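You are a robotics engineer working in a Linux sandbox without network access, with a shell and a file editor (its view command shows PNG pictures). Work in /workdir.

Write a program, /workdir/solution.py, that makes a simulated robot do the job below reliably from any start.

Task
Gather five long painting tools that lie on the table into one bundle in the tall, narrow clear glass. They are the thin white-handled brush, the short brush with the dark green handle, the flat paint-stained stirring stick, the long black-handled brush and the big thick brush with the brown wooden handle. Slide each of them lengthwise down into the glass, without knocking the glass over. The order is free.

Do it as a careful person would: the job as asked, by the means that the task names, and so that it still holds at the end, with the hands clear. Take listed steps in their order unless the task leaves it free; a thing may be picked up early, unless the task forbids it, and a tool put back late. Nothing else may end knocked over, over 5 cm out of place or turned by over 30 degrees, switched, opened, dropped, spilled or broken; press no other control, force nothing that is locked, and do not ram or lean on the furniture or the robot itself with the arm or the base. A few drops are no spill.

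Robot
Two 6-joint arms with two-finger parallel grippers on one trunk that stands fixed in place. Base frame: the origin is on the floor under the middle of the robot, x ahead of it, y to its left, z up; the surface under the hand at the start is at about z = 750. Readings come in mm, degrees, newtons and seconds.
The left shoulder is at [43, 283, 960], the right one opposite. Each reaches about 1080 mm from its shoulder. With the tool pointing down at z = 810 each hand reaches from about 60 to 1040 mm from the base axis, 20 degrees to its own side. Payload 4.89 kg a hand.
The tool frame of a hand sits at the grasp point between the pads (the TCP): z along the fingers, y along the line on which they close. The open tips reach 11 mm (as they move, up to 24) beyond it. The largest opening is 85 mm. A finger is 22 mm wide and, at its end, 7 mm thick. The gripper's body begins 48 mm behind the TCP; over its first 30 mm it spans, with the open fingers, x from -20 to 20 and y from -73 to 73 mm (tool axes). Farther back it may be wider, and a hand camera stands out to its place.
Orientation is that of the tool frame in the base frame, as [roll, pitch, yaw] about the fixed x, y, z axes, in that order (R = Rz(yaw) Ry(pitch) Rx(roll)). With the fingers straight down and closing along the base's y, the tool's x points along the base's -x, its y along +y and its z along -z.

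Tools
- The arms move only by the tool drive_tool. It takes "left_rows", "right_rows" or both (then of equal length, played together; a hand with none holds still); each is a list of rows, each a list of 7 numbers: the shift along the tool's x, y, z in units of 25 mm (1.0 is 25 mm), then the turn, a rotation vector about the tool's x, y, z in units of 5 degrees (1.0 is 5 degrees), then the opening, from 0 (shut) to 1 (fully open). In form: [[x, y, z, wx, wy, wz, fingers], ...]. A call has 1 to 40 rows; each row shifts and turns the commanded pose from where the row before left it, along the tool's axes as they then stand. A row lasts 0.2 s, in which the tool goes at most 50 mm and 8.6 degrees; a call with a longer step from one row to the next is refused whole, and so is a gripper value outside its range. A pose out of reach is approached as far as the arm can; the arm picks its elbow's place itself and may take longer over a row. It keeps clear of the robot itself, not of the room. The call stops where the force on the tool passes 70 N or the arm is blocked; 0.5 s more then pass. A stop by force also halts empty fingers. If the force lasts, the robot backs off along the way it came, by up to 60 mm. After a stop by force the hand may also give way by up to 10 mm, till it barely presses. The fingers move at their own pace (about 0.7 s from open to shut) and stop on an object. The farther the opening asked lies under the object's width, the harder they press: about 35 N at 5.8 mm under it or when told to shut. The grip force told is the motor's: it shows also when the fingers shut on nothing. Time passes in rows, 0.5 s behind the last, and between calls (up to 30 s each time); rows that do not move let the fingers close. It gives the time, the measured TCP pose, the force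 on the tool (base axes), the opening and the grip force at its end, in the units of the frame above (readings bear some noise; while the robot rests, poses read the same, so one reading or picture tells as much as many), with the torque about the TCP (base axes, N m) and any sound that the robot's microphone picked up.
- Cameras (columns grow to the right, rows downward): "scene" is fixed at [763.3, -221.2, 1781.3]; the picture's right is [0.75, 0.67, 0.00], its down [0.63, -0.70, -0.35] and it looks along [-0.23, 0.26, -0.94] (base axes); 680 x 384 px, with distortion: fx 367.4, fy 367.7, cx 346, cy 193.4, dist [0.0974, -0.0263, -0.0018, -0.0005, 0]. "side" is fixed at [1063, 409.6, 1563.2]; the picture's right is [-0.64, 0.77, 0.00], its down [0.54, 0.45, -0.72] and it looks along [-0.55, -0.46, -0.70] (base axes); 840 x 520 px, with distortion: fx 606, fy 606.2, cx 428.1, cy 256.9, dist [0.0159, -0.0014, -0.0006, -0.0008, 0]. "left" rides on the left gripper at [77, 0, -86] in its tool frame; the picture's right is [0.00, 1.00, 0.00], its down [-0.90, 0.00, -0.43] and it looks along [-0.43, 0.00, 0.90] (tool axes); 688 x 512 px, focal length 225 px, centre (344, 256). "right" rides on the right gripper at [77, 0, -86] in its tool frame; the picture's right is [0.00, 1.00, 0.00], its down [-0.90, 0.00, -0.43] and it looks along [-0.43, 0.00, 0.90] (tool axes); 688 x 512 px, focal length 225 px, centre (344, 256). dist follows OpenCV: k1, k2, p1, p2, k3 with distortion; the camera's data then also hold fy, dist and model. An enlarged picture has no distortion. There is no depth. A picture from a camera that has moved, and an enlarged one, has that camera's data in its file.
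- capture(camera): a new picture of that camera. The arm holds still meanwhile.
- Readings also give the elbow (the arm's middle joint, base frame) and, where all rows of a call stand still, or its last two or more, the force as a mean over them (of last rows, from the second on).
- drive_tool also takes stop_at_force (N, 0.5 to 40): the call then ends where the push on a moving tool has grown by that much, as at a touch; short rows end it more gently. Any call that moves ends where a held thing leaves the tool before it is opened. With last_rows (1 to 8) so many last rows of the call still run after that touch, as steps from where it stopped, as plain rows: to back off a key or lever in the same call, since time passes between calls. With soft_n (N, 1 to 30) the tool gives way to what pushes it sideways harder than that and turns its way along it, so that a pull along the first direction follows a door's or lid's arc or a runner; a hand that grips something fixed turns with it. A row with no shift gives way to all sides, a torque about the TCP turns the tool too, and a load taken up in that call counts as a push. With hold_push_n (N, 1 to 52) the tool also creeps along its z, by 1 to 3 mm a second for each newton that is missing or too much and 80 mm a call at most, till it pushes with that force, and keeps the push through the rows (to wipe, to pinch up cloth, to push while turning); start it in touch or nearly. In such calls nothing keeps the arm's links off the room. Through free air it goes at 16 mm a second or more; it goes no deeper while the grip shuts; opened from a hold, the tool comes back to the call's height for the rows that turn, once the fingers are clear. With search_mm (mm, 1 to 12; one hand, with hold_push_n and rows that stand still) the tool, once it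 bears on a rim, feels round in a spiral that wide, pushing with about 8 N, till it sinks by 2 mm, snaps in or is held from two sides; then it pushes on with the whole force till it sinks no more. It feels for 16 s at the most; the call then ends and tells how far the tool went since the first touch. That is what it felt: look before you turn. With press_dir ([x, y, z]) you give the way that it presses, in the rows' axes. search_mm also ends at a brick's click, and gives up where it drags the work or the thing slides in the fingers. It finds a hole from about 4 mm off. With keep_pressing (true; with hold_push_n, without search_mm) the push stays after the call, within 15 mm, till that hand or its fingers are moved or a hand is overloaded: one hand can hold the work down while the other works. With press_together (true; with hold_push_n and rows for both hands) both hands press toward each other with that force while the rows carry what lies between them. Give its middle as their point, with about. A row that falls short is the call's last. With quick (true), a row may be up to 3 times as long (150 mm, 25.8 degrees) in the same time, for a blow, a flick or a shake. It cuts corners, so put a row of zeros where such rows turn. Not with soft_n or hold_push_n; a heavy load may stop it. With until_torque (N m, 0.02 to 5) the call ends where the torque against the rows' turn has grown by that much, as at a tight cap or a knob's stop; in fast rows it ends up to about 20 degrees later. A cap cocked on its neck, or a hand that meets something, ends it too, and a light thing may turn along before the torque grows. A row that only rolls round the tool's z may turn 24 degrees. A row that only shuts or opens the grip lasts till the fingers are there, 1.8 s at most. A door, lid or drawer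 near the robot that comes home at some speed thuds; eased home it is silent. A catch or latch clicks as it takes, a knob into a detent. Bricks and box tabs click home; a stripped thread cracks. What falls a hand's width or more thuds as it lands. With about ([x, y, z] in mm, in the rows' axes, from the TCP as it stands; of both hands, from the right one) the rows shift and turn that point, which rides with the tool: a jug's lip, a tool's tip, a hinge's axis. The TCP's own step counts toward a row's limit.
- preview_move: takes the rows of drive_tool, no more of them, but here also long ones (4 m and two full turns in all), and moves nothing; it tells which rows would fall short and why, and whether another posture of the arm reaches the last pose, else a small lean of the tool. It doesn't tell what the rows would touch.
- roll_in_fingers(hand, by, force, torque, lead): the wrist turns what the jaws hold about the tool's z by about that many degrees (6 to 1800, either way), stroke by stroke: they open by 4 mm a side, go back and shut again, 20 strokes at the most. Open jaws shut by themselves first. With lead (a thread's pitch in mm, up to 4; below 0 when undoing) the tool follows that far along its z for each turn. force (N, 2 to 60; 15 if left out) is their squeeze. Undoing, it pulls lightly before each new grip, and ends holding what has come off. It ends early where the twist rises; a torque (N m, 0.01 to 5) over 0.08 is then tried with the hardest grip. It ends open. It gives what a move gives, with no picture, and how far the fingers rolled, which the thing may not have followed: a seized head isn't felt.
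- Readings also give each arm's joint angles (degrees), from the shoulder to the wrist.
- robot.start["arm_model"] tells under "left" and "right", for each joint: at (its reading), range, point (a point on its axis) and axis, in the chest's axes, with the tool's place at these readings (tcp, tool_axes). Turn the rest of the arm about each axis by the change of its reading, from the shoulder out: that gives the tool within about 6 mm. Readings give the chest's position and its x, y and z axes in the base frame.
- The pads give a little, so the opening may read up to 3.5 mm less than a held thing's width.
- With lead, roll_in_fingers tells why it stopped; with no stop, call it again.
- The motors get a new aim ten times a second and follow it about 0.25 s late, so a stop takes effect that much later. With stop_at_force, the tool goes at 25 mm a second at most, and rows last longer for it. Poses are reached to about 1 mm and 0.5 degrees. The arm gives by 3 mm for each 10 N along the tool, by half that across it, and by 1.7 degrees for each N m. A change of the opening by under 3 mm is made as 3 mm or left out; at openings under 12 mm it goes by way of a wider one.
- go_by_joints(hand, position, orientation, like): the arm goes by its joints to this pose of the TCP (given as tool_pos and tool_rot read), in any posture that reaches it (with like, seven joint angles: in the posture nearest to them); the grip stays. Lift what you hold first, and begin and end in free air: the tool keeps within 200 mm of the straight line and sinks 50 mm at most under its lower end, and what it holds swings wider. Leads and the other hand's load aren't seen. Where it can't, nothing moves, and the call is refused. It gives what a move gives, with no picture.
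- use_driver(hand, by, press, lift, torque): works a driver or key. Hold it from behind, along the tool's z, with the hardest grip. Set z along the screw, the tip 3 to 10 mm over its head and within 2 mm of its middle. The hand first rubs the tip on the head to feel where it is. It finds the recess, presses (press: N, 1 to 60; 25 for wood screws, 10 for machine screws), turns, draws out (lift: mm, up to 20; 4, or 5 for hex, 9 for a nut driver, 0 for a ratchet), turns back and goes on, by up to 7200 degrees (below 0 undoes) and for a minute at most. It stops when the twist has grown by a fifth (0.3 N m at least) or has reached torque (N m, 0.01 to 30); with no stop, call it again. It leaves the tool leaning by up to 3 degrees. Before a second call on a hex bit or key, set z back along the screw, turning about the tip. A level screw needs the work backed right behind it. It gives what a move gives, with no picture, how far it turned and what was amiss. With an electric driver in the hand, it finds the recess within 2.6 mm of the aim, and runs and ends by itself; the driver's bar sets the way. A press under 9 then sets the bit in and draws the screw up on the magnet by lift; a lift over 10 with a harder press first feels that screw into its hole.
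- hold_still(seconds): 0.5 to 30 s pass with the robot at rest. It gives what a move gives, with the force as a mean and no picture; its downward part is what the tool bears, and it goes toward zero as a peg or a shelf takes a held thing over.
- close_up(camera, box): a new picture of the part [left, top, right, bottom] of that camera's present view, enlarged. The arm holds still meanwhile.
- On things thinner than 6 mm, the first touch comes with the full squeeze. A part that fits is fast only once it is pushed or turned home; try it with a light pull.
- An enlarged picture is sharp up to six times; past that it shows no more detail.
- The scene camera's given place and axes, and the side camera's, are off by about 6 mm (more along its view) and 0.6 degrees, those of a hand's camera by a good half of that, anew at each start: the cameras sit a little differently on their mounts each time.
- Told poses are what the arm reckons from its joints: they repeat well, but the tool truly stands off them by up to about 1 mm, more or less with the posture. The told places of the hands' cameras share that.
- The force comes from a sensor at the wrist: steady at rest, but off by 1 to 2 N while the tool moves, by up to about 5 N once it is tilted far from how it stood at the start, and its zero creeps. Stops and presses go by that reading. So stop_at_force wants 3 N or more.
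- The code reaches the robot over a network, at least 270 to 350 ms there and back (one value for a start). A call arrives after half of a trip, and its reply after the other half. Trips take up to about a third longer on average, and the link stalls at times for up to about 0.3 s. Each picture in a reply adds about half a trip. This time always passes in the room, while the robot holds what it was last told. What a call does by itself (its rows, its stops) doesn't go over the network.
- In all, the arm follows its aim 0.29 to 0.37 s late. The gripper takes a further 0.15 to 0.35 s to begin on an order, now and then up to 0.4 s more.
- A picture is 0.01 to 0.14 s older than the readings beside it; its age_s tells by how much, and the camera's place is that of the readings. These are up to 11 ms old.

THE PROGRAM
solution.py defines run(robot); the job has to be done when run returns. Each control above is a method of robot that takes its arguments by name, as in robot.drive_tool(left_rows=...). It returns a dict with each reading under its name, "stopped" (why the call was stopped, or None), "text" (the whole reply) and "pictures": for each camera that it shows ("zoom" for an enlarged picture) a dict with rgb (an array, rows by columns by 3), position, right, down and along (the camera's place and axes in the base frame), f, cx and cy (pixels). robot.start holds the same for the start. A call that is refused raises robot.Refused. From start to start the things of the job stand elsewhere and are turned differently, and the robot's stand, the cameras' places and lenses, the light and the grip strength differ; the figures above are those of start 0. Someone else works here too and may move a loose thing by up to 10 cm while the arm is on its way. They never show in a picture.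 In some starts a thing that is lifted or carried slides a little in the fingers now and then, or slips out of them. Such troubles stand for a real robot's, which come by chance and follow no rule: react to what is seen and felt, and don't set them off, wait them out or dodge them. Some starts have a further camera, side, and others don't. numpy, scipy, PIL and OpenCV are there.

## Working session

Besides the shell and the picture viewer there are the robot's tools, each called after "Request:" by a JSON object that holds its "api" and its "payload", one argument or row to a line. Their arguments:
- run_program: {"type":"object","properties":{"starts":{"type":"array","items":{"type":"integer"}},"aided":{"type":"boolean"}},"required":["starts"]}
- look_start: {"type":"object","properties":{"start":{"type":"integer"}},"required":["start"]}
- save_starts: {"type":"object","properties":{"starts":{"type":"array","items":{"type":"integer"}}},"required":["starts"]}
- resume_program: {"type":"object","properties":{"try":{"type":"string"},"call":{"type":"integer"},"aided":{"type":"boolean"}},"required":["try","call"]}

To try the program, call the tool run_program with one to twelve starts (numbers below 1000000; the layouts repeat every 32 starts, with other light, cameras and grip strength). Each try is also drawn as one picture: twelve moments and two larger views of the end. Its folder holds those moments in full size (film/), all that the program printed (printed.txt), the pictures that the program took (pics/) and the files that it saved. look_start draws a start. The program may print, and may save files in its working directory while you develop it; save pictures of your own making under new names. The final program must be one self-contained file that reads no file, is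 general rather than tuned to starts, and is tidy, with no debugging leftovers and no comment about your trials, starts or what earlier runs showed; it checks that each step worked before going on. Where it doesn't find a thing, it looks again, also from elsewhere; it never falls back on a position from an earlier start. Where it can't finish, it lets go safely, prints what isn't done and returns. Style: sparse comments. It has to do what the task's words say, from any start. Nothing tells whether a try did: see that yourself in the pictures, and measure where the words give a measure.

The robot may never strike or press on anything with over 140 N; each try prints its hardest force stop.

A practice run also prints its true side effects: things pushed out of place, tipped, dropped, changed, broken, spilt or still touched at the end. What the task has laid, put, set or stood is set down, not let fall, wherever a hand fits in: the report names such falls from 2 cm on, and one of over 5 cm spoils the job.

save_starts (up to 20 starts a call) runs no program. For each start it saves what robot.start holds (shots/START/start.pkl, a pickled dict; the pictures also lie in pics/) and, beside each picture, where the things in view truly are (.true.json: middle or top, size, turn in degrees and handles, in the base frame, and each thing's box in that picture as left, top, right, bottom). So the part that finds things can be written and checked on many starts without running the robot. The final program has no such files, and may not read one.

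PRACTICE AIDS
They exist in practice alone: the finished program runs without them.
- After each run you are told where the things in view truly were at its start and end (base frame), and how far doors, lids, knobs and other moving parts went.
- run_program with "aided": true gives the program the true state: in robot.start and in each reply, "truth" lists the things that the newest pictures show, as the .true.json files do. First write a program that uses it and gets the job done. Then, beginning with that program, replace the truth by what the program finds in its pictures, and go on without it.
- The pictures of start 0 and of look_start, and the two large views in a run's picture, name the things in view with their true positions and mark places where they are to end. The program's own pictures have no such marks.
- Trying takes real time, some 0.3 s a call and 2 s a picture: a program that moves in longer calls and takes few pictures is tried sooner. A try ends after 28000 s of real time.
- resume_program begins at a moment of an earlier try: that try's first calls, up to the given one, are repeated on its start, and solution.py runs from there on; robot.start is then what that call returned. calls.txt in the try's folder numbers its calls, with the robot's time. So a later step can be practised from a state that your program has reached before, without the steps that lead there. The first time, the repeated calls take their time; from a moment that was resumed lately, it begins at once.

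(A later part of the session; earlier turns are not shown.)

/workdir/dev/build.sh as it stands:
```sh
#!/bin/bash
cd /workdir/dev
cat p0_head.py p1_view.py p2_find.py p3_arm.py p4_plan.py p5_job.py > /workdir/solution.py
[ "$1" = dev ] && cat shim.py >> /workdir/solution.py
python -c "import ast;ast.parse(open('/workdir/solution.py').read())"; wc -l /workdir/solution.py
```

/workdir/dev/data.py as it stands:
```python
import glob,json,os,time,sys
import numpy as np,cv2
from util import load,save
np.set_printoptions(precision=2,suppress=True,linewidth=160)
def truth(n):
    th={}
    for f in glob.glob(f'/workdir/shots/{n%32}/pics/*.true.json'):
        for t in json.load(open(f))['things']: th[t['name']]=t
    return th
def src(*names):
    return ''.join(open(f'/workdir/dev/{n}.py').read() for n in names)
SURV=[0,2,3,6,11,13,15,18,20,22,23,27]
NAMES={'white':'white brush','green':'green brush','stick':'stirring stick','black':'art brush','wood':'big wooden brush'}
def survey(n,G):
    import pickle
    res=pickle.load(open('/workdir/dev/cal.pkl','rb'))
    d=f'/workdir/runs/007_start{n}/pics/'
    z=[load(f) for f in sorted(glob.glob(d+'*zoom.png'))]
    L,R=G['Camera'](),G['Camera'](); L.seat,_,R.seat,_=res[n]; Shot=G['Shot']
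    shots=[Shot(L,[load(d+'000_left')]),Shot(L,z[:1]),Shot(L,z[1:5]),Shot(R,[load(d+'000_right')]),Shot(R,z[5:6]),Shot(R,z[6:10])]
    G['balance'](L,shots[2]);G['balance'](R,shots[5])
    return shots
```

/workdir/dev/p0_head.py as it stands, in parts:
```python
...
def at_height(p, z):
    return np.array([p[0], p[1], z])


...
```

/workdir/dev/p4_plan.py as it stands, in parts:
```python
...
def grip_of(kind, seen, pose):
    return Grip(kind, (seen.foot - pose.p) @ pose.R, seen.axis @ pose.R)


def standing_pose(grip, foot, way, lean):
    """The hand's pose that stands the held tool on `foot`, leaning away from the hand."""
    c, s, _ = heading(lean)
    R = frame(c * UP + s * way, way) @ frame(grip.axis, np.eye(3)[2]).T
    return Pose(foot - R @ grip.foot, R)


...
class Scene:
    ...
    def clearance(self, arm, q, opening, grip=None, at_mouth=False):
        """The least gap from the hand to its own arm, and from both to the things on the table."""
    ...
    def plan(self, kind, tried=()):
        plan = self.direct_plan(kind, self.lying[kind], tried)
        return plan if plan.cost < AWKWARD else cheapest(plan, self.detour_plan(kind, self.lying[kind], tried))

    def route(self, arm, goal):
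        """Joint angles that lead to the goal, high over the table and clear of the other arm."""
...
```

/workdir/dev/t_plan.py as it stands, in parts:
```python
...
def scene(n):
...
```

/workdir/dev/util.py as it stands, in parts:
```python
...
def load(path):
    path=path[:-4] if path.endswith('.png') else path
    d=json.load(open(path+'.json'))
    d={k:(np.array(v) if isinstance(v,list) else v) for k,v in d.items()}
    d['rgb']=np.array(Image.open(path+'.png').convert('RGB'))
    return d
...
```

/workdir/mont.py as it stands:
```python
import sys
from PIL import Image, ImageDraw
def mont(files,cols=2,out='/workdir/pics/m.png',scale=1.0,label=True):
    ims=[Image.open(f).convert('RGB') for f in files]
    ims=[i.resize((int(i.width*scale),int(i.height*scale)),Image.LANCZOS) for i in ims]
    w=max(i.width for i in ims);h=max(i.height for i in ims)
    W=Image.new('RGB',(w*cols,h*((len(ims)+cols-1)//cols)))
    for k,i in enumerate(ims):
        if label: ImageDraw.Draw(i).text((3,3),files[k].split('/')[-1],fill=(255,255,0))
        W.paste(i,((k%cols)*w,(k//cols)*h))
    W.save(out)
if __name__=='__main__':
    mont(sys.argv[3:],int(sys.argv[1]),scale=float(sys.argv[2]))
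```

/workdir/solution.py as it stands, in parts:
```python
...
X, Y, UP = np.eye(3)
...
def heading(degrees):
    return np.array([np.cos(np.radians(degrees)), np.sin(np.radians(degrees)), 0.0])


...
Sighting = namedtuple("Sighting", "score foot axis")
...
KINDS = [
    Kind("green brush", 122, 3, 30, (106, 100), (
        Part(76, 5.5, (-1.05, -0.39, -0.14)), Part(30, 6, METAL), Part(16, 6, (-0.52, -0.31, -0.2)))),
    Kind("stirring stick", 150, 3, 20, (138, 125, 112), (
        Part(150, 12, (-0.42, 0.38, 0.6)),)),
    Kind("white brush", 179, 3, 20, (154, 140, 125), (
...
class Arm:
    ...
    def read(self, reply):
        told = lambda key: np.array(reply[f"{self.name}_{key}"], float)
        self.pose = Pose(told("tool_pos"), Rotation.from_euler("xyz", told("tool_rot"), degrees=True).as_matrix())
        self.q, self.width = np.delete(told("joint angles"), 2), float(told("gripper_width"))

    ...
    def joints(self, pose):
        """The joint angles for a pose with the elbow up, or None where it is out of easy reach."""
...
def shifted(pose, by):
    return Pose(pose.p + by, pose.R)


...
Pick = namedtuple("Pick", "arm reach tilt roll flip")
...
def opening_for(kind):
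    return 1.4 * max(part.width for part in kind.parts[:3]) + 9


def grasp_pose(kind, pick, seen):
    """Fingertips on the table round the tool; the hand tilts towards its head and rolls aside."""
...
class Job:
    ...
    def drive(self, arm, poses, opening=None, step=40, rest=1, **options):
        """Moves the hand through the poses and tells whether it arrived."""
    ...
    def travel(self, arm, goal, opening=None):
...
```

View /workdir/runs/008_start0/film.png

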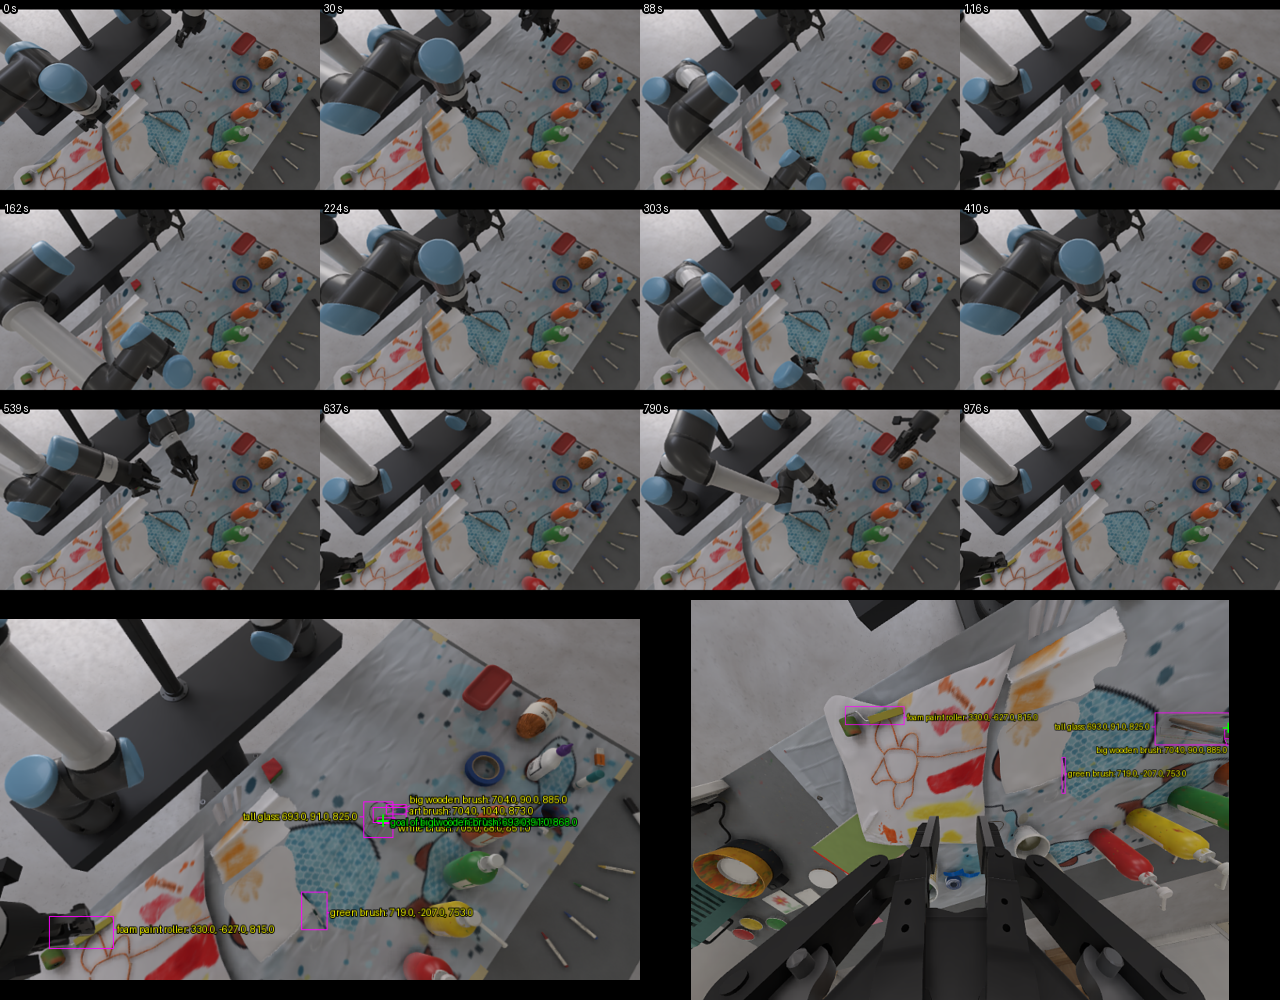

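```bash
cd /workdir; L=runs/008_start0/log.txt; for r in "19 30" "157 163" "181 197" "216 220" "238 242" "261 268" "281 310"; do set -- $r; awk -v a=$1 -v b=$2 '$1>=a && $1<=b' $L | cut -c1-200; echo; done
```

```text
 19   67.7     drive l 22 [507.4, 116.0, 1228.5] w 85.1 F [-1.1, -0.9, 1.0]  ["left joints allow a turn about the tool's z of: [160.0, -180.0]"]
 20   72.5     drive r 19 [731.6, -214.9, 972.4] w 17.6 F [-0.2, -0.3, -0.9]  ["right joints allow a turn about the tool's z of: [150.0, -190.0]"]
 21   72.5     close_up {'camera': 'left', 'box': [212, 4, 447, 178]}
 21   72.5 find_rim [694.9  91.4 900. ]
 22   75.5     drive r 5 [763.0, -212.8, 876.6] w 17.3 F [0.5, 0.6, -1.6]  ["right joints allow a turn about the tool's z of: [150.0, -190.0]"]
 23   75.5     close_up {'camera': 'right', 'box': [264, 162, 424, 282]}
 23   75.5 look_again green brush 0.48 c=[ 721.6 -203.6  753. ] az -14.0 el 0.0 d [ 0.2 -0.6  0. ]
 24   77.8     drive r 4 [763.0, -214.3, 794.4] w 17.3 F [-0.7, 0.1, -0.4]  ["right joints allow a turn about the tool's z of: [150.0, -190.0]"]
 25   81.8     drive r 15 [763.0, -214.4, 776.5] w 17.3 F [0.5, 0.0, 0.0] stopped in row 15 (right hand): the force on the tool changed by as much as was asked; the commanded pose now lies on the row'
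 25   81.8 drive NOT ARRIVED [-0.3 -0.4  2.7]
 26   83.2     drive r 2 [763.0, -214.4, 776.5] w 17.6 F [0.5, -0.3, -0.5]  ["right joints allow a turn about the tool's z of: [150.0, -190.0]"]
 27   85.5     drive r 5 [763.8, -214.3, 780.7] w 0.0 F [-0.5, -0.3, 6.8]  ["right joints allow a turn about the tool's z of: [150.0, -190.0]"]
 27   85.5       TRUE green brush [720.0, -204.0, 753.0] yaw -13.0 tilt 1 [750.0, 756.0]
 27   85.5 TROUBLE the fingers missed the green brush
 28   88.0     drive r 4 [764.0, -214.2, 780.4] w 17.9 F [0.6, 0.4, -1.3]  ["right joints allow a turn about the tool's z of: [150.0, -190.0]"]
 28   88.0       TRUE green brush [719.0, -207.0, 753.0] yaw -13.0 tilt 60 [749.0, 757.0]
 29   90.1     drive r 6 [763.7, -214.4, 960.3] w 17.9 F [-0.5, 0.5, -1.5]  ["right joints allow a turn about the tool's z of: [150.0, -190.0]"]
 29   90.1 plan green brush cost 5.3 ('right', 106, 30, 0, 1) None
 30   97.4     drive r 4 [736.6, -217.1, 979.4] w 17.9 F [1.0, 0.7, -2.1]  ["right joints allow a turn about the tool's z of: [160.0, -190.0]"]

157  517.4     drive l 4 [547.4, 236.8, 793.4] w 25.9 F [-1.5, -0.8, 1.6]  ["left joints allow a turn about the tool's z of: [10.0, -330.0]"]
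158  521.2     drive l 15 [546.3, 236.7, 776.0] w 25.9 F [-1.5, -0.2, 2.1] stopped in row 15 (left hand): the force on the tool changed by as much as was asked; the commanded pose now lies on the row'
158  521.2 drive NOT ARRIVED [ 0.2 -0.7  2.2]
159  522.7     drive l 2 [546.5, 238.0, 776.9] w 25.9 F [-1.4, -0.4, 1.6]  ["left joints allow a turn about the tool's z of: [10.0, -330.0]"]
160  525.1     drive l 5 [546.5, 237.9, 776.8] w 12.2 F [-1.3, 0.2, 1.5]  ["left joints allow a turn about the tool's z of: [10.0, -330.0]"]
161  526.6     drive l 3 [546.2, 237.8, 796.4] w 12.2 F [-1.1, -0.5, 1.2]  ["left joints allow a turn about the tool's z of: [10.0, -330.0]"]
161  526.6       TRUE stirring stick [605.0, 249.0, 772.0] yaw -169.0 tilt 0 [770.0, 774.0]
162  528.6     drive l 5 [546.1, 237.1, 877.2] w 12.2 F [-1.3, -0.3, 1.3]  ["left joints allow a turn about the tool's z of: [10.0, -330.0]"]
162  528.6       TRUE stirring stick [604.0, 248.0, 852.0] yaw -169.0 tilt 0 [850.0, 854.0]
163  538.7     drive l 40 [641.3, 106.6, 1135.9] w 12.2 F [-2.9, -1.6, 3.4]  ["left joints allow a turn about the tool's z of: [170.0, -170.0]"]
163  538.7       TRUE stirring stick [668.0, 100.0, 1076.0] yaw 167.0 tilt 93 [1001.0, 1151.0]

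181  581.1     drive r 4 [791.3, -199.7, 796.5] w 17.9 F [-0.6, -0.1, -1.7]  ["right joints allow a turn about the tool's z of: [150.0, -200.0]"]
182  585.4     drive r 15 [791.6, -199.8, 776.5] w 17.9 F [-1.1, -0.5, -1.1] stopped in row 15 (right hand): the force on the tool changed by as much as was asked; the commanded pose now lies on the r
182  585.4 drive NOT ARRIVED [ 1.8 -0.5  2.7]
183  586.8     drive r 2 [790.4, -199.5, 777.6] w 17.9 F [-0.2, -0.4, -1.8]  ["right joints allow a turn about the tool's z of: [150.0, -190.0]"]
184  589.4     drive r 5 [790.8, -200.1, 781.5] w 0.0 F [-0.9, -2.3, 7.6]  ["right joints allow a turn about the tool's z of: [150.0, -190.0]"]
184  589.4       TRUE white brush [731.0, -175.0, 753.0] yaw -21.0 tilt 11 [749.0, 757.0]
184  589.4 TROUBLE the fingers missed the white brush
185  592.2     drive r 4 [790.7, -200.1, 781.5] w 17.9 F [0.0, -0.3, -1.0]  ["right joints allow a turn about the tool's z of: [150.0, -190.0]"]
185  592.2       TRUE white brush [732.0, -171.0, 753.0] yaw -20.0 tilt 60 [749.0, 757.0]
186  594.4     drive r 6 [789.3, -199.1, 974.3] w 17.9 F [-0.5, -0.3, -2.5]  ["right joints allow a turn about the tool's z of: [150.0, -190.0]"]
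186  594.4 plan white brush cost 2.5 ('right', 154, 20, 0, -1) None
187  605.0     drive r 37 [738.1, -202.5, 1023.5] w 17.9 F [-0.1, 0.2, -2.0]  ["right joints allow a turn about the tool's z of: [330.0, -10.0]"]
188  605.0     close_up {'camera': 'left', 'box': [213, 7, 445, 180]}
188  605.0 find_rim [695.   91.1 900. ]
189  608.1     drive r 6 [790.0, -198.4, 876.8] w 17.9 F [-0.1, -0.1, -1.3]  ["right joints allow a turn about the tool's z of: [330.0, -10.0]"]
190  608.1     close_up {'camera': 'right', 'box': [257, 151, 432, 282]}
190  608.1 look_again white brush 0.58 c=[ 732.4 -171.6  753. ] az -19.7 el 0.0 d [0.1 2.9 0. ]
191  610.5     drive r 4 [790.9, -192.2, 794.6] w 17.9 F [-0.3, 0.1, -1.5]  ["right joints allow a turn about the tool's z of: [330.0, -10.0]"]
192  614.6     drive r 15 [790.8, -192.1, 776.6] w 17.9 F [-0.5, 0.0, -0.2] stopped in row 15 (right hand): the force on the tool changed by as much as was asked; the commanded pose now lies on the ro
192  614.6 drive NOT ARRIVED [-0.4  0.6  2.8]
193  616.0     drive r 2 [791.7, -193.1, 777.1] w 17.9 F [-0.8, -0.5, -1.4]  ["right joints allow a turn about the tool's z of: [330.0, -10.0]"]
194  618.4     drive r 5 [791.6, -193.0, 777.0] w 6.4 F [-0.9, -0.5, -1.2]  ["right joints allow a turn about the tool's z of: [330.0, -10.0]"]
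195  620.0     drive r 3 [791.7, -192.6, 797.6] w 0.0 F [0.0, -0.8, -1.6]  ["right joints allow a turn about the tool's z of: [330.0, -10.0]"]
195  620.0       TRUE white brush [734.0, -172.0, 760.0] yaw -18.0 tilt 41 [750.0, 770.0]
195  620.0 TROUBLE the white brush slipped out of the fingers
196  622.1     drive r 4 [791.7, -192.6, 797.6] w 17.9 F [-0.2, -0.8, -1.5]  ["right joints allow a turn about the tool's z of: [330.0, -10.0]"]
196  622.1       TRUE white brush [733.0, -173.0, 753.0] yaw -18.0 tilt 60 [749.0, 757.0]
197  624.3     drive r 6 [791.9, -193.0, 974.1] w 17.9 F [-0.5, -0.3, -1.2]  ["right joints allow a turn about the tool's z of: [330.0, -10.0]"]

216  682.9     drive r 15 [780.2, -188.7, 776.6] w 17.9 F [0.7, -0.2, -0.9] stopped in row 15 (right hand): the force on the tool changed by as much as was asked; the commanded pose now lies on the ro
216  682.9 drive NOT ARRIVED [-0.3 -0.1  2.8]
217  684.3     drive r 2 [780.6, -188.0, 777.2] w 17.9 F [0.1, -0.3, -1.2]  ["right joints allow a turn about the tool's z of: [150.0, -190.0]"]
218  686.8     drive r 5 [780.6, -188.1, 777.2] w 6.4 F [-0.1, -0.3, -1.5]  ["right joints allow a turn about the tool's z of: [150.0, -190.0]"]
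219  688.4     drive r 3 [781.0, -188.1, 797.7] w 6.4 F [-0.7, 0.0, -1.8]  ["right joints allow a turn about the tool's z of: [150.0, -190.0]"]
219  688.4       TRUE white brush [734.0, -173.0, 773.0] yaw -18.0 tilt 60 [769.0, 778.0]
220  690.4     drive r 5 [780.5, -188.1, 877.0] w 6.4 F [0.0, -0.6, -1.4]  ["right joints allow a turn about the tool's z of: [150.0, -190.0]"]
220  690.4       TRUE white brush [733.0, -173.0, 853.0] yaw -18.0 tilt 60 [848.0, 857.0]

238  747.7     drive r 15 [410.7, 112.9, 776.4] w 18.9 F [-1.7, -1.6, 0.0] stopped in row 15 (right hand): the force on the tool changed by as much as was asked; the commanded pose now lies on the row
238  747.7 drive NOT ARRIVED [-0.9  0.   2.6]
239  749.1     drive r 2 [411.7, 112.0, 777.4] w 18.9 F [-0.9, -1.0, -0.9]  ["right joints allow a turn about the tool's z of: [270.0, -80.0]"]
240  751.5     drive r 5 [411.7, 112.1, 777.4] w 7.0 F [-1.1, -1.1, -0.9]  ["right joints allow a turn about the tool's z of: [270.0, -80.0]"]
241  753.0     drive r 3 [412.0, 112.4, 797.5] w 7.0 F [-0.6, -1.4, -1.6]  ["right joints allow a turn about the tool's z of: [270.0, -80.0]"]
241  753.0       TRUE art brush [465.0, 77.0, 775.0] yaw 147.0 tilt 0 [770.0, 780.0]
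242  755.0     drive r 5 [412.1, 112.5, 877.2] w 7.0 F [-1.3, -0.4, -1.0]  ["right joints allow a turn about the tool's z of: [270.0, -80.0]"]
242  755.0       TRUE art brush [466.0, 77.0, 855.0] yaw 147.0 tilt 0 [850.0, 859.0]

261  817.4     drive l 4 [540.7, -59.2, 795.2] w 28.8 F [-1.1, -0.2, 1.9]  ["left joints allow a turn about the tool's z of: [40.0, -300.0]"]
262  821.5     drive l 15 [539.9, -59.3, 776.1] w 28.8 F [-1.4, -0.1, 3.2] stopped in row 15 (left hand): the force on the tool changed by as much as was asked; the commanded pose now lies on the row'
262  821.5 drive NOT ARRIVED [-2.5  1.4  2.3]
263  822.9     drive l 2 [542.6, -60.7, 777.1] w 28.8 F [-1.2, -0.4, 1.9]  ["left joints allow a turn about the tool's z of: [40.0, -300.0]"]
264  825.5     drive l 5 [542.6, -60.7, 777.2] w 13.4 F [-1.4, -0.3, 1.9]  ["left joints allow a turn about the tool's z of: [40.0, -300.0]"]
265  827.1     drive l 3 [542.3, -60.3, 796.6] w 13.4 F [-1.2, -0.4, 1.3]  ["left joints allow a turn about the tool's z of: [40.0, -300.0]"]
265  827.1       TRUE big wooden brush [614.0, -45.0, 775.0] yaw -168.0 tilt 0 [769.0, 781.0]
266  828.7     drive l 5 [541.2, -61.0, 876.1] w 0.0 F [-1.4, 0.5, 1.4] stopped in row 5 (left hand): the held thing left the tool; the commanded pose is now the measured one ["left joints allow a tur
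266  828.7       TRUE big wooden brush [607.0, -44.0, 756.0] yaw -169.0 tilt 0 [750.0, 762.0]
266  828.7 TROUBLE the big wooden brush slipped out of the fingers
267  830.9     drive l 4 [541.3, -61.0, 876.4] w 17.9 F [-1.1, 0.6, 1.3]  ["left joints allow a turn about the tool's z of: [40.0, -300.0]"]
268  833.1     drive l 6 [541.4, -60.9, 1049.1] w 17.9 F [-1.5, -0.2, 1.8]  ["left joints allow a turn about the tool's z of: [40.0, -300.0]"]

281  864.3     close_up {'camera': 'right', 'box': [342, 110, 571, 280]}
281  864.3 find_rim [693.7  91.4 900. ]
281  864.3 search big wooden brush 0.66 c=[607.8 -43.8 756. ] az -168.4 el -0.0
281  864.3 plan big wooden brush cost 0.0 ('right', 200, 20, 0, 1) None
282  884.1     drive l 22 [506.1, 115.4, 1229.2] w 17.9 F [-2.4, -0.6, 2.6]  ["left joints allow a turn about the tool's z of: [160.0, -180.0]"]
283  893.3     drive r 40 [479.3, -110.1, 1119.4] w 28.8 F [-0.7, -0.5, -0.8]  ["right joints allow a turn about the tool's z of: [260.0, -80.0]"]
284  897.5     drive r 16 [426.4, -112.7, 1077.3] w 28.8 F [-0.3, -0.1, -0.6]  ["right joints allow a turn about the tool's z of: [340.0, -10.0]"]
285  897.5     close_up {'camera': 'left', 'box': [213, 4, 447, 178]}
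285  897.5 find_rim [694.9  91.4 900. ]
286  902.1     drive r 14 [535.4, -58.0, 876.0] w 28.8 F [-0.9, -1.1, -0.9]  ["right joints allow a turn about the tool's z of: [340.0, -10.0]"]
287  902.1     close_up {'camera': 'right', 'box': [196, 60, 493, 282]}
287  902.1 look_again big wooden brush 0.56 c=[609.  -44.6 756. ] az -169.0 el -0.0 d [ 1.4 -2.1  0. ]
288  904.6     drive r 4 [537.2, -57.7, 794.5] w 28.8 F [-1.2, -0.7, 0.1]  ["right joints allow a turn about the tool's z of: [340.0, -10.0]"]
289  908.7     drive r 15 [536.4, -57.5, 775.9] w 28.8 F [-0.9, 0.1, -0.5] stopped in row 15 (right hand): the force on the tool changed by as much as was asked; the commanded pose now lies on the row
289  908.7 drive NOT ARRIVED [0.6 1.3 2.1]
290  910.0     drive r 2 [535.8, -59.7, 776.7] w 28.8 F [-0.8, -0.3, -0.9]  ["right joints allow a turn about the tool's z of: [340.0, -10.0]"]
291  912.6     drive r 5 [535.9, -59.6, 776.7] w 13.4 F [-0.6, -0.3, -1.1]  ["right joints allow a turn about the tool's z of: [340.0, -10.0]"]
292  914.2     drive r 3 [536.0, -59.5, 796.7] w 13.4 F [-1.1, -0.8, -1.4]  ["right joints allow a turn about the tool's z of: [340.0, -10.0]"]
292  914.2       TRUE big wooden brush [608.0, -45.0, 776.0] yaw -169.0 tilt 0 [770.0, 782.0]
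293  916.2     drive r 5 [535.8, -59.4, 876.8] w 13.4 F [-1.2, -0.5, -0.6]  ["right joints allow a turn about the tool's z of: [340.0, -10.0]"]
293  916.2       TRUE big wooden brush [607.0, -45.0, 856.0] yaw -169.0 tilt 0 [850.0, 862.0]
294  922.7     drive l 26 [767.4, 309.5, 1193.8] w 17.9 F [-1.8, -0.5, 2.5]  ["left joints allow a turn about the tool's z of: [130.0, -220.0]"]
295  932.6     drive r 40 [571.3, 14.1, 1400.4] w 13.1 F [-1.9, -1.7, 0.5]  ["right joints allow a turn about the tool's z of: [160.0, -180.0]"]
295  932.6       TRUE big wooden brush [592.0, 16.0, 1327.0] yaw 159.0 tilt 91 [1203.0, 1451.0]
296  935.5     drive r 9 [659.9, 87.0, 1236.5] w 13.1 F [-2.2, -1.2, 0.5]  ["right joints allow a turn about the tool's z of: [160.0, -180.0]"]
296  935.5       TRUE big wooden brush [681.0, 89.0, 1164.0] yaw -178.0 tilt 91 [1040.0, 1288.0]
297  935.5     close_up {'camera': 'left', 'box': [77, 0, 455, 281]}
297  935.5 find_rim [692.   90.2 900. ]
297  935.5 find_held big wooden brush 0.46 c=[ 679.7   89.2 1162.4] az -166.6 el 89.2 dfoot [-0.9 -0.   1. ] dang -0.9
298  943.4     drive r 8 [658.4, 86.2, 1117.4] w 13.1 F [-1.9, -2.0, -0.4]  ["right joints allow a turn about the tool's z of: [160.0, -180.0]"]
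298  943.4       TRUE big wooden brush [678.0, 88.0, 1044.0] yaw 51.0 tilt 90 [920.0, 1168.0]
299  943.4     close_up {'camera': 'left', 'box': [202, 26, 457, 215]}
299  943.4 find_rim [692.2  90.3 900. ]
299  943.4 find_held big wooden brush 0.49 c=[ 676.6   88.  1041. ] az 19.7 el 89.7 dfoot [ 1.9 -0.   0.5] dang 0.0
300  948.6     drive r 5 [659.4, 86.0, 1070.0] w 13.1 F [-1.7, -1.7, 0.6]  ["right joints allow a turn about the tool's z of: [160.0, -180.0]"]
300  948.6       TRUE big wooden brush [679.0, 88.0, 997.0] yaw 54.0 tilt 90 [873.0, 1120.0]
301  948.6     close_up {'camera': 'left', 'box': [222, 26, 477, 215]}
301  948.6 find_rim [692.2  90.5 900. ]
301  948.6 find_held big wooden brush 0.53 c=[677.5  87.8 994.5] az 19.7 el 89.7 dfoot [-0.8 -0.  -0.4] dang 0.0
301  948.6 line_up way 6 foot [676.3  88.7 774. ]
302  956.9     drive r 27 [695.9, 90.8, 973.2] w 13.1 F [-2.9, -1.6, 1.3]  ["right joints allow a turn about the tool's z of: [150.0, -190.0]"]
302  956.9       TRUE white brush [708.0, 94.0, 853.0] yaw 7.0 tilt 83 [765.0, 940.0]
302  956.9       TRUE tall glass [696.0, 92.0, 826.0] yaw 68.0 tilt 2 [749.0, 903.0]
302  956.9       TRUE stirring stick [710.0, 95.0, 839.0] yaw 2.0 tilt 77 [765.0, 912.0]
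302  956.9       TRUE art brush [706.0, 94.0, 876.0] yaw 11.0 tilt 76 [765.0, 986.0]
302  956.9       TRUE big wooden brush [702.0, 91.0, 898.0] yaw 7.0 tilt 79 [775.0, 1020.0]
303  959.4     drive r 6 [696.1, 90.6, 972.1] w 28.8 F [-2.2, -1.0, 1.0]  ["right joints allow a turn about the tool's z of: [150.0, -190.0]"]
303  959.4       TRUE white brush [705.0, 88.0, 851.0] yaw -4.0 tilt 84 [764.0, 938.0]
303  959.4       TRUE tall glass [693.0, 91.0, 825.0] yaw 68.0 tilt 0 [750.0, 900.0]
303  959.4       TRUE stirring stick [706.0, 96.0, 838.0] yaw 6.0 tilt 79 [764.0, 912.0]
303  959.4       TRUE art brush [704.0, 104.0, 873.0] yaw 26.0 tilt 76 [763.0, 983.0]
303  959.4       TRUE big wooden brush [704.0, 90.0, 885.0] yaw 6.0 tilt 76 [763.0, 1006.0]
304  961.5     drive r 5 [645.8, 84.4, 1003.9] w 29.1 F [-1.4, -1.1, 0.3]  ["right joints allow a turn about the tool's z of: [150.0, -190.0]"]
305  963.1     drive r 3 [645.4, 84.7, 1071.2] w 28.8 F [-2.4, -1.8, 0.1]  ["right joints allow a turn about the tool's z of: [150.0, -190.0]"]
306  963.1     close_up {'camera': 'left', 'box': [256, 26, 511, 215]}
306  963.1 find_rim [692.1  89.9 900. ]
307  968.4     drive l 18 [489.7, 472.6, 1205.6] w 17.9 F [-0.5, 0.5, 2.0]  ["left joints allow a turn about the tool's z of: [170.0, -170.0]"]
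308  976.3     drive r 32 [490.6, -472.7, 1204.3] w 28.8 F [-0.5, 0.0, -2.0]  ["right joints allow a turn about the tool's z of: [170.0, -170.0]"]
308  976.3 cpu 288
```

```bash
cd /workdir; ls runs/008_start0/pics | grep png | tr '\n' ' ' | cut -c1-2500; head -5 runs/008_start0/calls.txt | cut -c1-200
```

```text
000_left.png 000_right.png 000_scene.png 000_side.png 002_zoom.png 005_zoom.png 008_zoom.png 009_zoom.png 010_zoom.png 011_zoom.png 014_zoom.png 016_zoom.png 019_zoom.png 020_zoom.png 021_zoom.png 022_zoom.png 026_zoom.png 029_zoom.png 040_zoom.png 042_zoom.png 043_zoom.png 050_zoom.png 051_zoom.png 052_zoom.png 054_zoom.png 056_zoom.png 058_zoom.png 059_zoom.png 060_zoom.png 066_zoom.png 068_zoom.png 069_zoom.png 076_zoom.png 077_zoom.png 078_zoom.png 079_zoom.png 082_zoom.png 083_zoom.png 084_zoom.png 085_zoom.png 089_zoom.png 091_zoom.png 092_zoom.png 099_zoom.png 100_zoom.png 101_zoom.png 102_zoom.png 104_zoom.png 105_zoom.png 106_zoom.png 107_zoom.png 111_zoom.png 113_zoom.png 114_zoom.png 120_zoom.png 121_zoom.png 122_zoom.png 123_zoom.png 126_zoom.png 127_zoom.png 128_zoom.png 129_zoom.png 133_zoom.png 135_zoom.png 136_zoom.png 142_zoom.png 143_zoom.png 144_zoom.png 145_zoom.png 147_zoom.png 148_zoom.png 149_zoom.png 150_zoom.png 155_zoom.png 157_zoom.png 158_zoom.png 164_zoom.png 165_zoom.png 166_zoom.png 167_zoom.png 169_zoom.png 170_zoom.png 171_zoom.png 172_zoom.png 176_zoom.png 178_zoom.png 179_zoom.png 184_zoom.png 186_zoom.png 196_zoom.png 199_zoom.png 201_zoom.png 206_zoom.png 210_zoom.png 212_zoom.png 221_zoom.png 223_zoom.png 235_zoom.png 236_zoom.png 237_zoom.png 238_zoom.png 240_zoom.png 241_zoom.png 242_zoom.png 243_zoom.png 247_zoom.png 249_zoom.png 258_zoom.png 261_zoom.png 263_zoom.png 268_zoom.png 270_zoom.png 272_zoom.png 282_zoom.png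 284_zoom.png 286_zoom.png 292_zoom.png 296_zoom.png 298_zoom.png 312_zoom.png 313_zoom.png 314_zoom.png 315_zoom.png 317_zoom.png 318_zoom.png 319_zoom.png 320_zoom.png 325_zoom.png 327_zoom.png 338_zoom.png 340_zoom.png 342_zoom.png 347_zoom.png 
1 4.1 s drive_tool
2 4.3 s close_up
3 8.5 s drive_tool
4 8.8 s close_up
5 14.1 s drive_tool
```

```bash
cd /workdir/dev; ./build.sh; cat >> ../solution.py <<'E'


def run(robot):
    np.set_printoptions(precision=1,suppress=True)
    job=Job(robot); arm=job.arms[1]; job.scene.bottles=lambda p:np.full(len(p),500.)
    T={t['name']:t for t in robot.start['truth']}
    first=True
    for ki,s,th,press in [(2,154,20,0),(2,154,20,2.5),(2,154,10,0),(2,154,10,2.5),(2,140,20,0),(2,140,20,2.5),(2,140,30,2.5),(0,106,20,2.5),(0,106,20,0),(0,106,10,2.5),(0,100,20,2.5),(0,106,30,2.5),(0,100,30,2.5),(0,106,10,0)]:
        k=KINDS[ki]; t=T[k.name]; b=heading(t['yaw']); seen=Sighting(1,np.array(t['centre'])-b*k.length/2,b)
        pose=grasp_pose(k,Pick(arm,s,th,0,1),seen)
        if first: job.travel(arm,arm.joints(shifted(pose,100*UP)),opening_for(k)); first=False
        job.drive(arm,[shifted(pose,15*UP),shifted(pose,3*UP)],opening=opening_for(k),rest=0)
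        job.drive(arm,[shifted(pose,-press*UP-.3*UP)],step=1.5,rest=0); z0=arm.pose.p[2]-pose.p[2]
        r=robot.drive_tool(right_rows=[[0,0,0,0,0,0,0]]*4); arm.opening=0; arm.read(r); w0=arm.width; z1=arm.pose.p[2]-pose.p[2]; F=r['right_ft_force'][2]
        job.drive(arm,[shifted(pose,15*UP)],step=8,rest=0); w1=arm.width
        job.drive(arm,[shifted(pose,15*UP+30*b),shifted(pose,15*UP)],step=30,rest=0); w2=arm.width
        job.drive(arm,[pose],step=8,rest=0); job.drive(arm,[],opening=opening_for(k),rest=3)
        job.drive(arm,[shifted(pose,15*UP)],rest=0)
        T.update({t['name']:t for t in robot.close_up(camera='scene',box=[150,150,450,320])['truth']})
        print(k.name[:5],s,th,press,'z %.1f %.1f F %.1f w'%(z0,z1,F),w0,w1,w2,T[k.name]['centre'],T[k.name]['tilt'])
E
```

```text
979 /workdir/solution.py
```

Request:
{"api": "run_program", "payload": {
  "starts": [0],
  "aided": true
}}

```text
start 0: the program ran to its end; ended at 203 s after 127 calls; force stops 0; side effects: none; picture: runs/009_start0/film.png
truly, at the start (base frame, mm): white brush middle [730.0, -176.0, 753.0], turned -21.0 degrees; tall glass middle [693.0, 91.0, 825.0], turned 68.0 degrees; green brush middle [720.0, -203.0, 753.0], turned -13.0 degrees; stirring stick middle [605.0, 248.0, 752.0], turned -168.0 degrees; art brush middle [465.0, 77.0, 755.0], turned 147.0 degrees; big wooden brush middle [614.0, -45.0, 756.0], turned -168.0 degrees; folded kitchen paper middle [437.0, -174.0, 761.0], its own corners [[478.0, -328.0, 751.0], [502.0, -54.0, 750.0], [362.0, -23.0, 750.0], [377.0, -289.0, 751.0]], 100% lying open; used kitchen paper middle [608.0, -277.0, 751.0], its own corners [[498.0, -338.0, 750.0], [703.0, -395.0, 750.0], [719.0, -195.0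, 758.0], [531.0, -128.0, 750.0]], 100% lying open
truly, at the end (base frame, mm): white brush middle [728.0, -176.0, 753.0], turned -20.0 degrees; tall glass middle [693.0, 91.0, 825.0], turned 68.0 degrees; green brush middle [717.0, -204.0, 753.0], turned -14.0 degrees; stirring stick middle [605.0, 248.0, 752.0], turned -168.0 degrees; art brush middle [465.0, 77.0, 755.0], turned 147.0 degrees; big wooden brush middle [614.0, -45.0, 756.0], turned -168.0 degrees; used kitchen paper middle [608.0, -277.0, 751.0], its own corners [[498.0, -338.0, 750.0], [703.0, -395.0, 750.0], [719.0, -195.0, 758.0], [531.0, -128.0, 750.0]], 100% lying open; feta tub middle [888.0, -387.0, 794.0], turned 90.0 degrees; red paint bottle middle [1020.0, -130.0, 851.0], turned 90.0 degrees; jute string middle [879.0, -491.0, 751.0]; yellow paint bottle middle [990.0, 5.0, 851.0], turned 90.0 degrees; brush pot middle [1050.0, -350.0, 799.0], turned 90.0 degrees; folded kitchen paper middle [437.0, -174.0, 761.0], its own corners [[478.0, -328.0, 751.0], [502.0, -54.0, 750.0], [362.0, -23.0, 750.0], [377.0, -289.0, 751.0]], 100% lying open; red paint pump middle [1034.0, -130.0, 988.0], slid to -0.0 (shut 0.0, open 13.0); yellow paint pump middle [1004.0, 5.0, 988.0], slid to -0.0 (shut 0.0, open 13.0); green paint bottle middle [960.0, 140.0, 851.0], turned 90.0 degrees
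truly, parts that move: red paint pump slides from 0 (shut) to 13 (open) mm: -0 at the start, -0 to -0 on the way, -0 at the end; yellow paint pump slides from 0 (shut) to 13 (open) mm: -0 at the start, -0 to -0 on the way, -0 at the end
white 154 20 0 z 0.3 0.3 F -0.9 w 6.4 6.4 6.4 [730.0, -177.0, 753.0] 0
white 154 20 2.5 z -0.5 -0.5 F 4.2 w 6.4 6.4 6.4 [730.0, -177.0, 753.0] 0
white 154 10 0 z -0.0 0.2 F -0.5 w 5.8 5.8 5.8 [729.0, -177.0, 753.0] 60
white 154 10 2.5 z -0.2 -0.3 F 3.7 w 5.8 5.8 5.8 [730.0, -176.0, 753.0] 120
white 140 20 0 z 0.1 0.1 F -1.1 w 6.4 6.4 6.4 [730.0, -176.0, 753.0] 120
white 140 20 2.5 z -0.5 -0.3 F 5.9 w 6.4 6.4 6.4 [729.0, -176.0, 753.0] 120
white 140 30 2.5 z -0.3 -0.3 F 6.4 w 6.4 6.4 6.4 [728.0, -176.0, 753.0] 120
green 106 20 2.5 z -0.3 -0.4 F 5.2 w 6.1 6.1 5.1 [720.0, -204.0, 753.0] 0
green 106 20 0 z -0.4 -0.4 F -1.1 w 6.1 6.1 6.1 [720.0, -204.0, 753.0] 0
green 106 10 2.5 z -0.4 -0.4 F 3.4 w 5.1 5.1 5.1 [720.0, -203.0, 753.0] 60
green 100 20 2.5 z -0.6 -0.3 F 5.4 w 6.1 6.1 6.1 [719.0, -203.0, 753.0] 60
green 106 30 2.5 z -0.3 -0.2 F 5.9 w 5.8 5.8 5.8 [718.0, -203.0, 753.0] 60
green 100 30 2.5 z -0.4 -0.3 F 6.5 w 6.1 6.1 6.1 [717.0, -203.0, 753.0] 60
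green 106 10 0 z -0.4 -0.1 F 1.7 w 5.1 5.1 5.1 [717.0, -204.0, 753.0] 0
```

```bash
cd /workdir; P=runs/008_start0/pics; for f in $P/*zoom.json; do echo -n "$(basename $f .json | cut -c1-3):$(python -c "import json;d=json.load(open('$f'));print(int(d['position'][2]))") "; done | cut -c1-1500
```

```text
002:1170 005:1251 008:1300 009:1300 010:1300 011:1300 014:1170 016:1250 019:1299 020:1300 021:1300 022:1300 026:1231 029:984 040:1231 042:990 043:990 050:1301 051:1301 052:1301 054:1301 056:1300 058:1300 059:1300 060:1300 066:1231 068:913 069:913 076:1300 077:1300 078:1300 079:1300 082:1300 083:1300 084:1300 085:1300 089:1230 091:990 092:990 099:1300 100:1300 101:1300 102:1300 104:1301 105:1301 106:1301 107:1301 111:1230 113:991 114:991 120:1300 121:1300 122:1300 123:1300 126:1301 127:1301 128:1301 129:1301 133:1230 135:985 136:986 142:1299 143:1299 144:1299 145:1299 147:1300 148:1300 149:1300 150:1300 155:1229 157:934 158:934 164:1299 165:1299 166:1299 167:1299 169:1302 170:1302 171:1302 172:1302 176:1229 178:991 179:991 184:1231 186:983 196:1231 199:1232 201:1232 206:1232 210:1232 212:986 221:1232 223:932 235:1300 236:1300 237:1300 238:1300 240:1301 241:1301 242:1301 243:1301 247:1232 249:985 258:1230 261:1230 263:1230 268:1230 270:1230 272:984 282:1230 284:1230 286:1230 292:1230 296:1230 298:984 312:1301 313:1301 314:1301 315:1301 317:1300 318:1300 319:1300 320:1300 325:1231 327:983 338:1231 340:1231 342:1231 347:1231 
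```

```bash
cd /workdir; grep -h "stopped" runs/008_start0/log.txt | sed 's/.*stopped/stopped/' | cut -c1-330 | sort | uniq -c | sort -rn | head -5; P=runs/008_start0/pics; python mont.py 3 0.75 $P/029_zoom.png $P/042_zoom.png $P/043_zoom.png $P/186_zoom.png $P/196_zoom.png $P/201_zoom.png $P/263_zoom.png $P/338_zoom.png $P/347_zoom.png
```

```text
      6 stopped in row 15 (right hand): the force on the tool changed by as much as was asked; the commanded pose now lies on the row's line, as far along as the tool got"]
      2 stopped in row 15 (left hand): the force on the tool changed by as much as was asked; the commanded pose now lies on the row's line, as far along as the tool got"]
      1 stopped in row 5 (left hand): the held thing left the tool; the commanded pose is now the measured one']
```

View /workdir/pics/m.png

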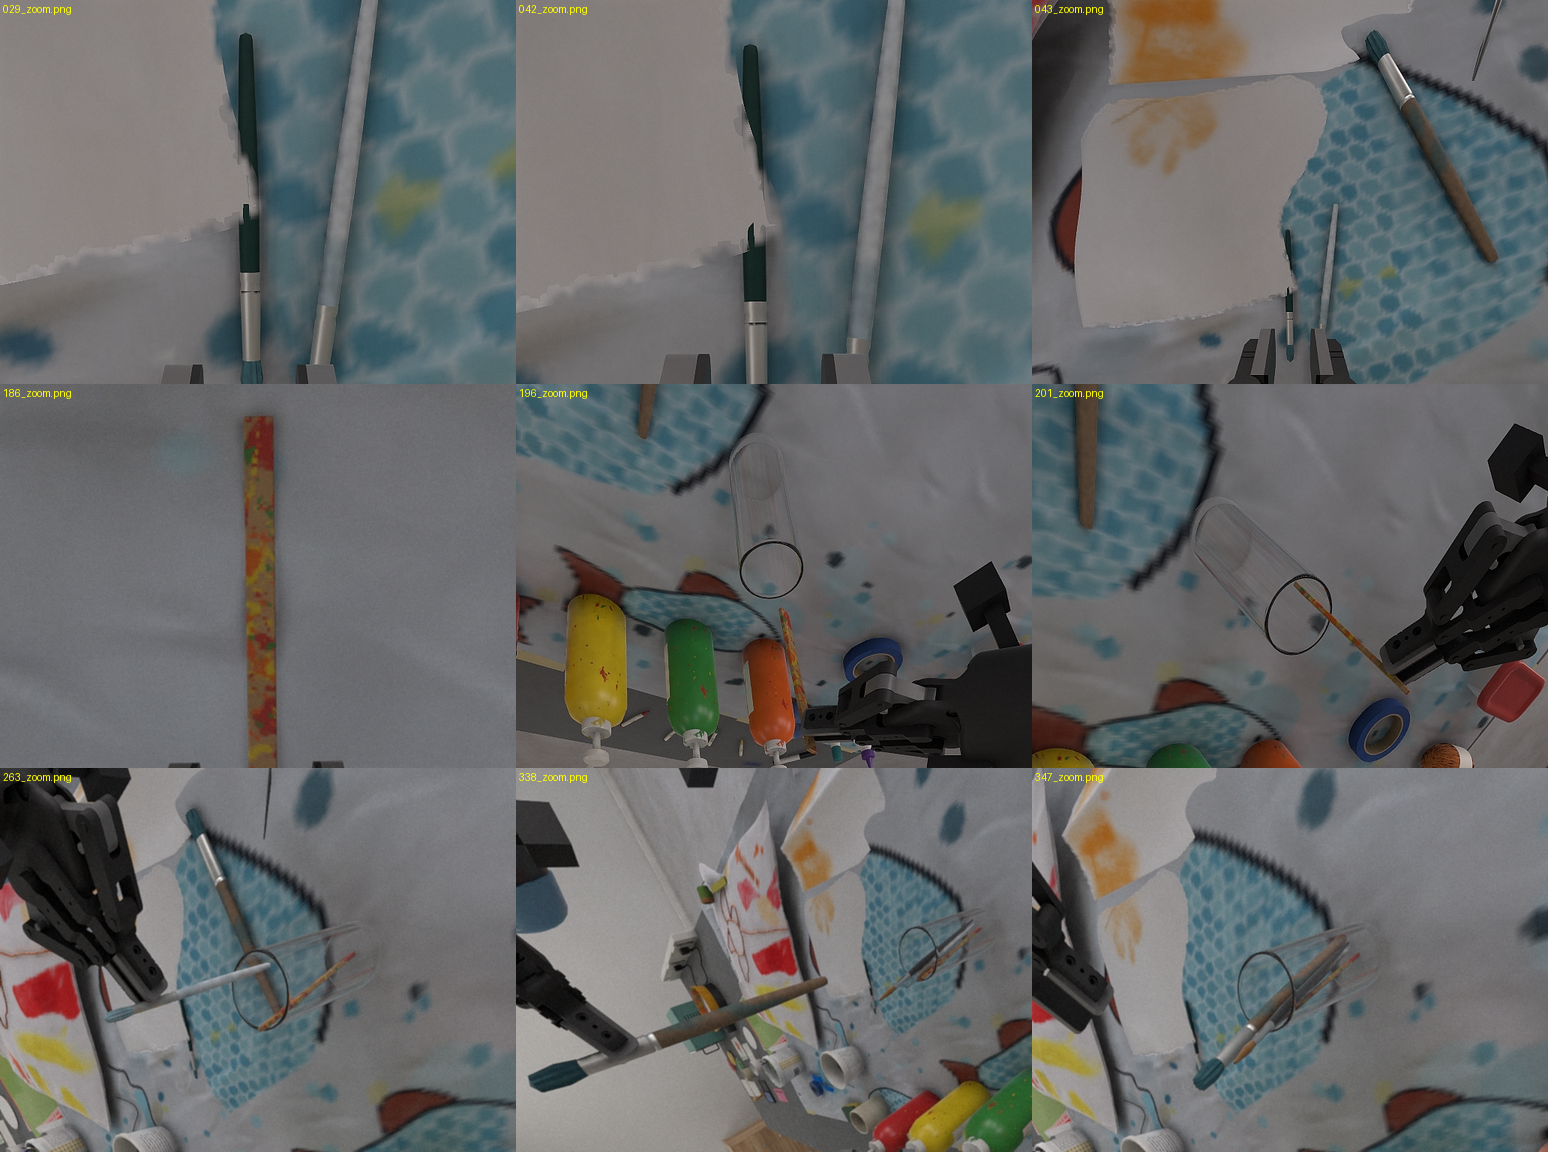

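```bash
cd /workdir/dev; cat > t.py <<'E'
from t_plan import *
S=scene(0); L,R=S.arms
for k,s in((KINDS[0],106),(KINDS[1],146)):
 for tilt in (10,20,30):
  e=S.lying[KINDS[0]]; g=grip_of(k,e,grasp_pose(k,Pick(R,s,tilt,0,1),e)); u=heading(20)
  for off in(16,21):
    out=[]
    for lean in (5,10,15,20,25):
      for op in (14,opening_for(k)):
        for z in np.arange(770,850,1):
            p=standing_pose(g,at_height(S.glass-off*u,z),u,lean)
            if S.clearance(R,R.joints(p),op,at_mouth=True)>3.5: break
        out.append(int(z-764))
    print(k.name,tilt,off,out)
import cProfile,pstats
cProfile.run('p=S.plan(KINDS[2]); q=R.joints(shifted(grasp_pose(KINDS[2],p.pick,p.seen),100*UP)); S.route(R,q)','/tmp/prof')
pstats.Stats('/tmp/prof').sort_stats('cumtime').print_stats(18)
E
python t.py | cut -c1-150
```

```text
green brush 10 16 [53, 53, 51, 51, 47, 48, 46, 46, 58, 58]
green brush 10 21 [53, 53, 52, 53, 50, 50, 45, 47, 50, 53]
green brush 20 16 [50, 50, 48, 49, 42, 44, 41, 43, 53, 55]
green brush 20 21 [52, 52, 50, 50, 46, 47, 40, 42, 49, 49]
green brush 30 16 [48, 49, 46, 46, 38, 39, 41, 41, 51, 51]
green brush 30 21 [51, 52, 47, 47, 43, 45, 33, 36, 48, 48]
stirring stick 10 16 [12, 13, 9, 13, 9, 18, 23, 23, 24, 24]
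stirring stick 10 21 [13, 14, 10, 14, 8, 14, 21, 23, 27, 27]
stirring stick 20 16 [10, 11, 6, 10, 6, 11, 20, 21, 24, 24]
stirring stick 20 21 [11, 13, 7, 11, 6, 11, 15, 20, 25, 25]
stirring stick 30 16 [7, 10, 6, 7, 6, 7, 14, 18, 22, 22]
stirring stick 30 21 [10, 12, 6, 7, 6, 7, 11, 15, 22, 22]
Sun Dec 27 12:03:49 2026    /tmp/prof

         382544 function calls (382328 primitive calls) in 0.783 seconds

   Ordered by: cumulative time
   List reduced from 166 to 18 due to restriction <18>

   ncalls  tottime  percall  cumtime  percall filename:lineno(function)
        1    0.000    0.000    0.784    0.784 {built-in method builtins.exec}
        1    0.000    0.000    0.784    0.784 <string>:1(<module>)
        1    0.000    0.000    0.625    0.625 <string>:649(plan)
        1    0.002    0.002    0.625    0.625 <string>:612(direct_plan)
      661    0.032    0.000    0.465    0.001 <string>:542(body)
      144    0.004    0.000    0.442    0.003 <string>:603(grasp_cost)
  502/286    0.001    0.000    0.366    0.001 {built-in method builtins.min}
      196    0.002    0.000    0.335    0.002 <string>:550(apart)
      665    0.044    0.000    0.331    0.000 <string>:413(shape)
      485    0.026    0.000    0.291    0.001 <string>:555(clearance)
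      576    0.001    0.000    0.220    0.000 <string>:606(<genexpr>)
        1    0.000    0.000    0.181    0.181 <string>:589(best_insertion)
        1    0.002    0.002    0.173    0.173 <string>:669(viewpoints)
        1    0.001    0.001    0.158    0.158 <string>:653(route)
       95    0.000    0.000    0.146    0.002 <string>:678(<genexpr>)
```

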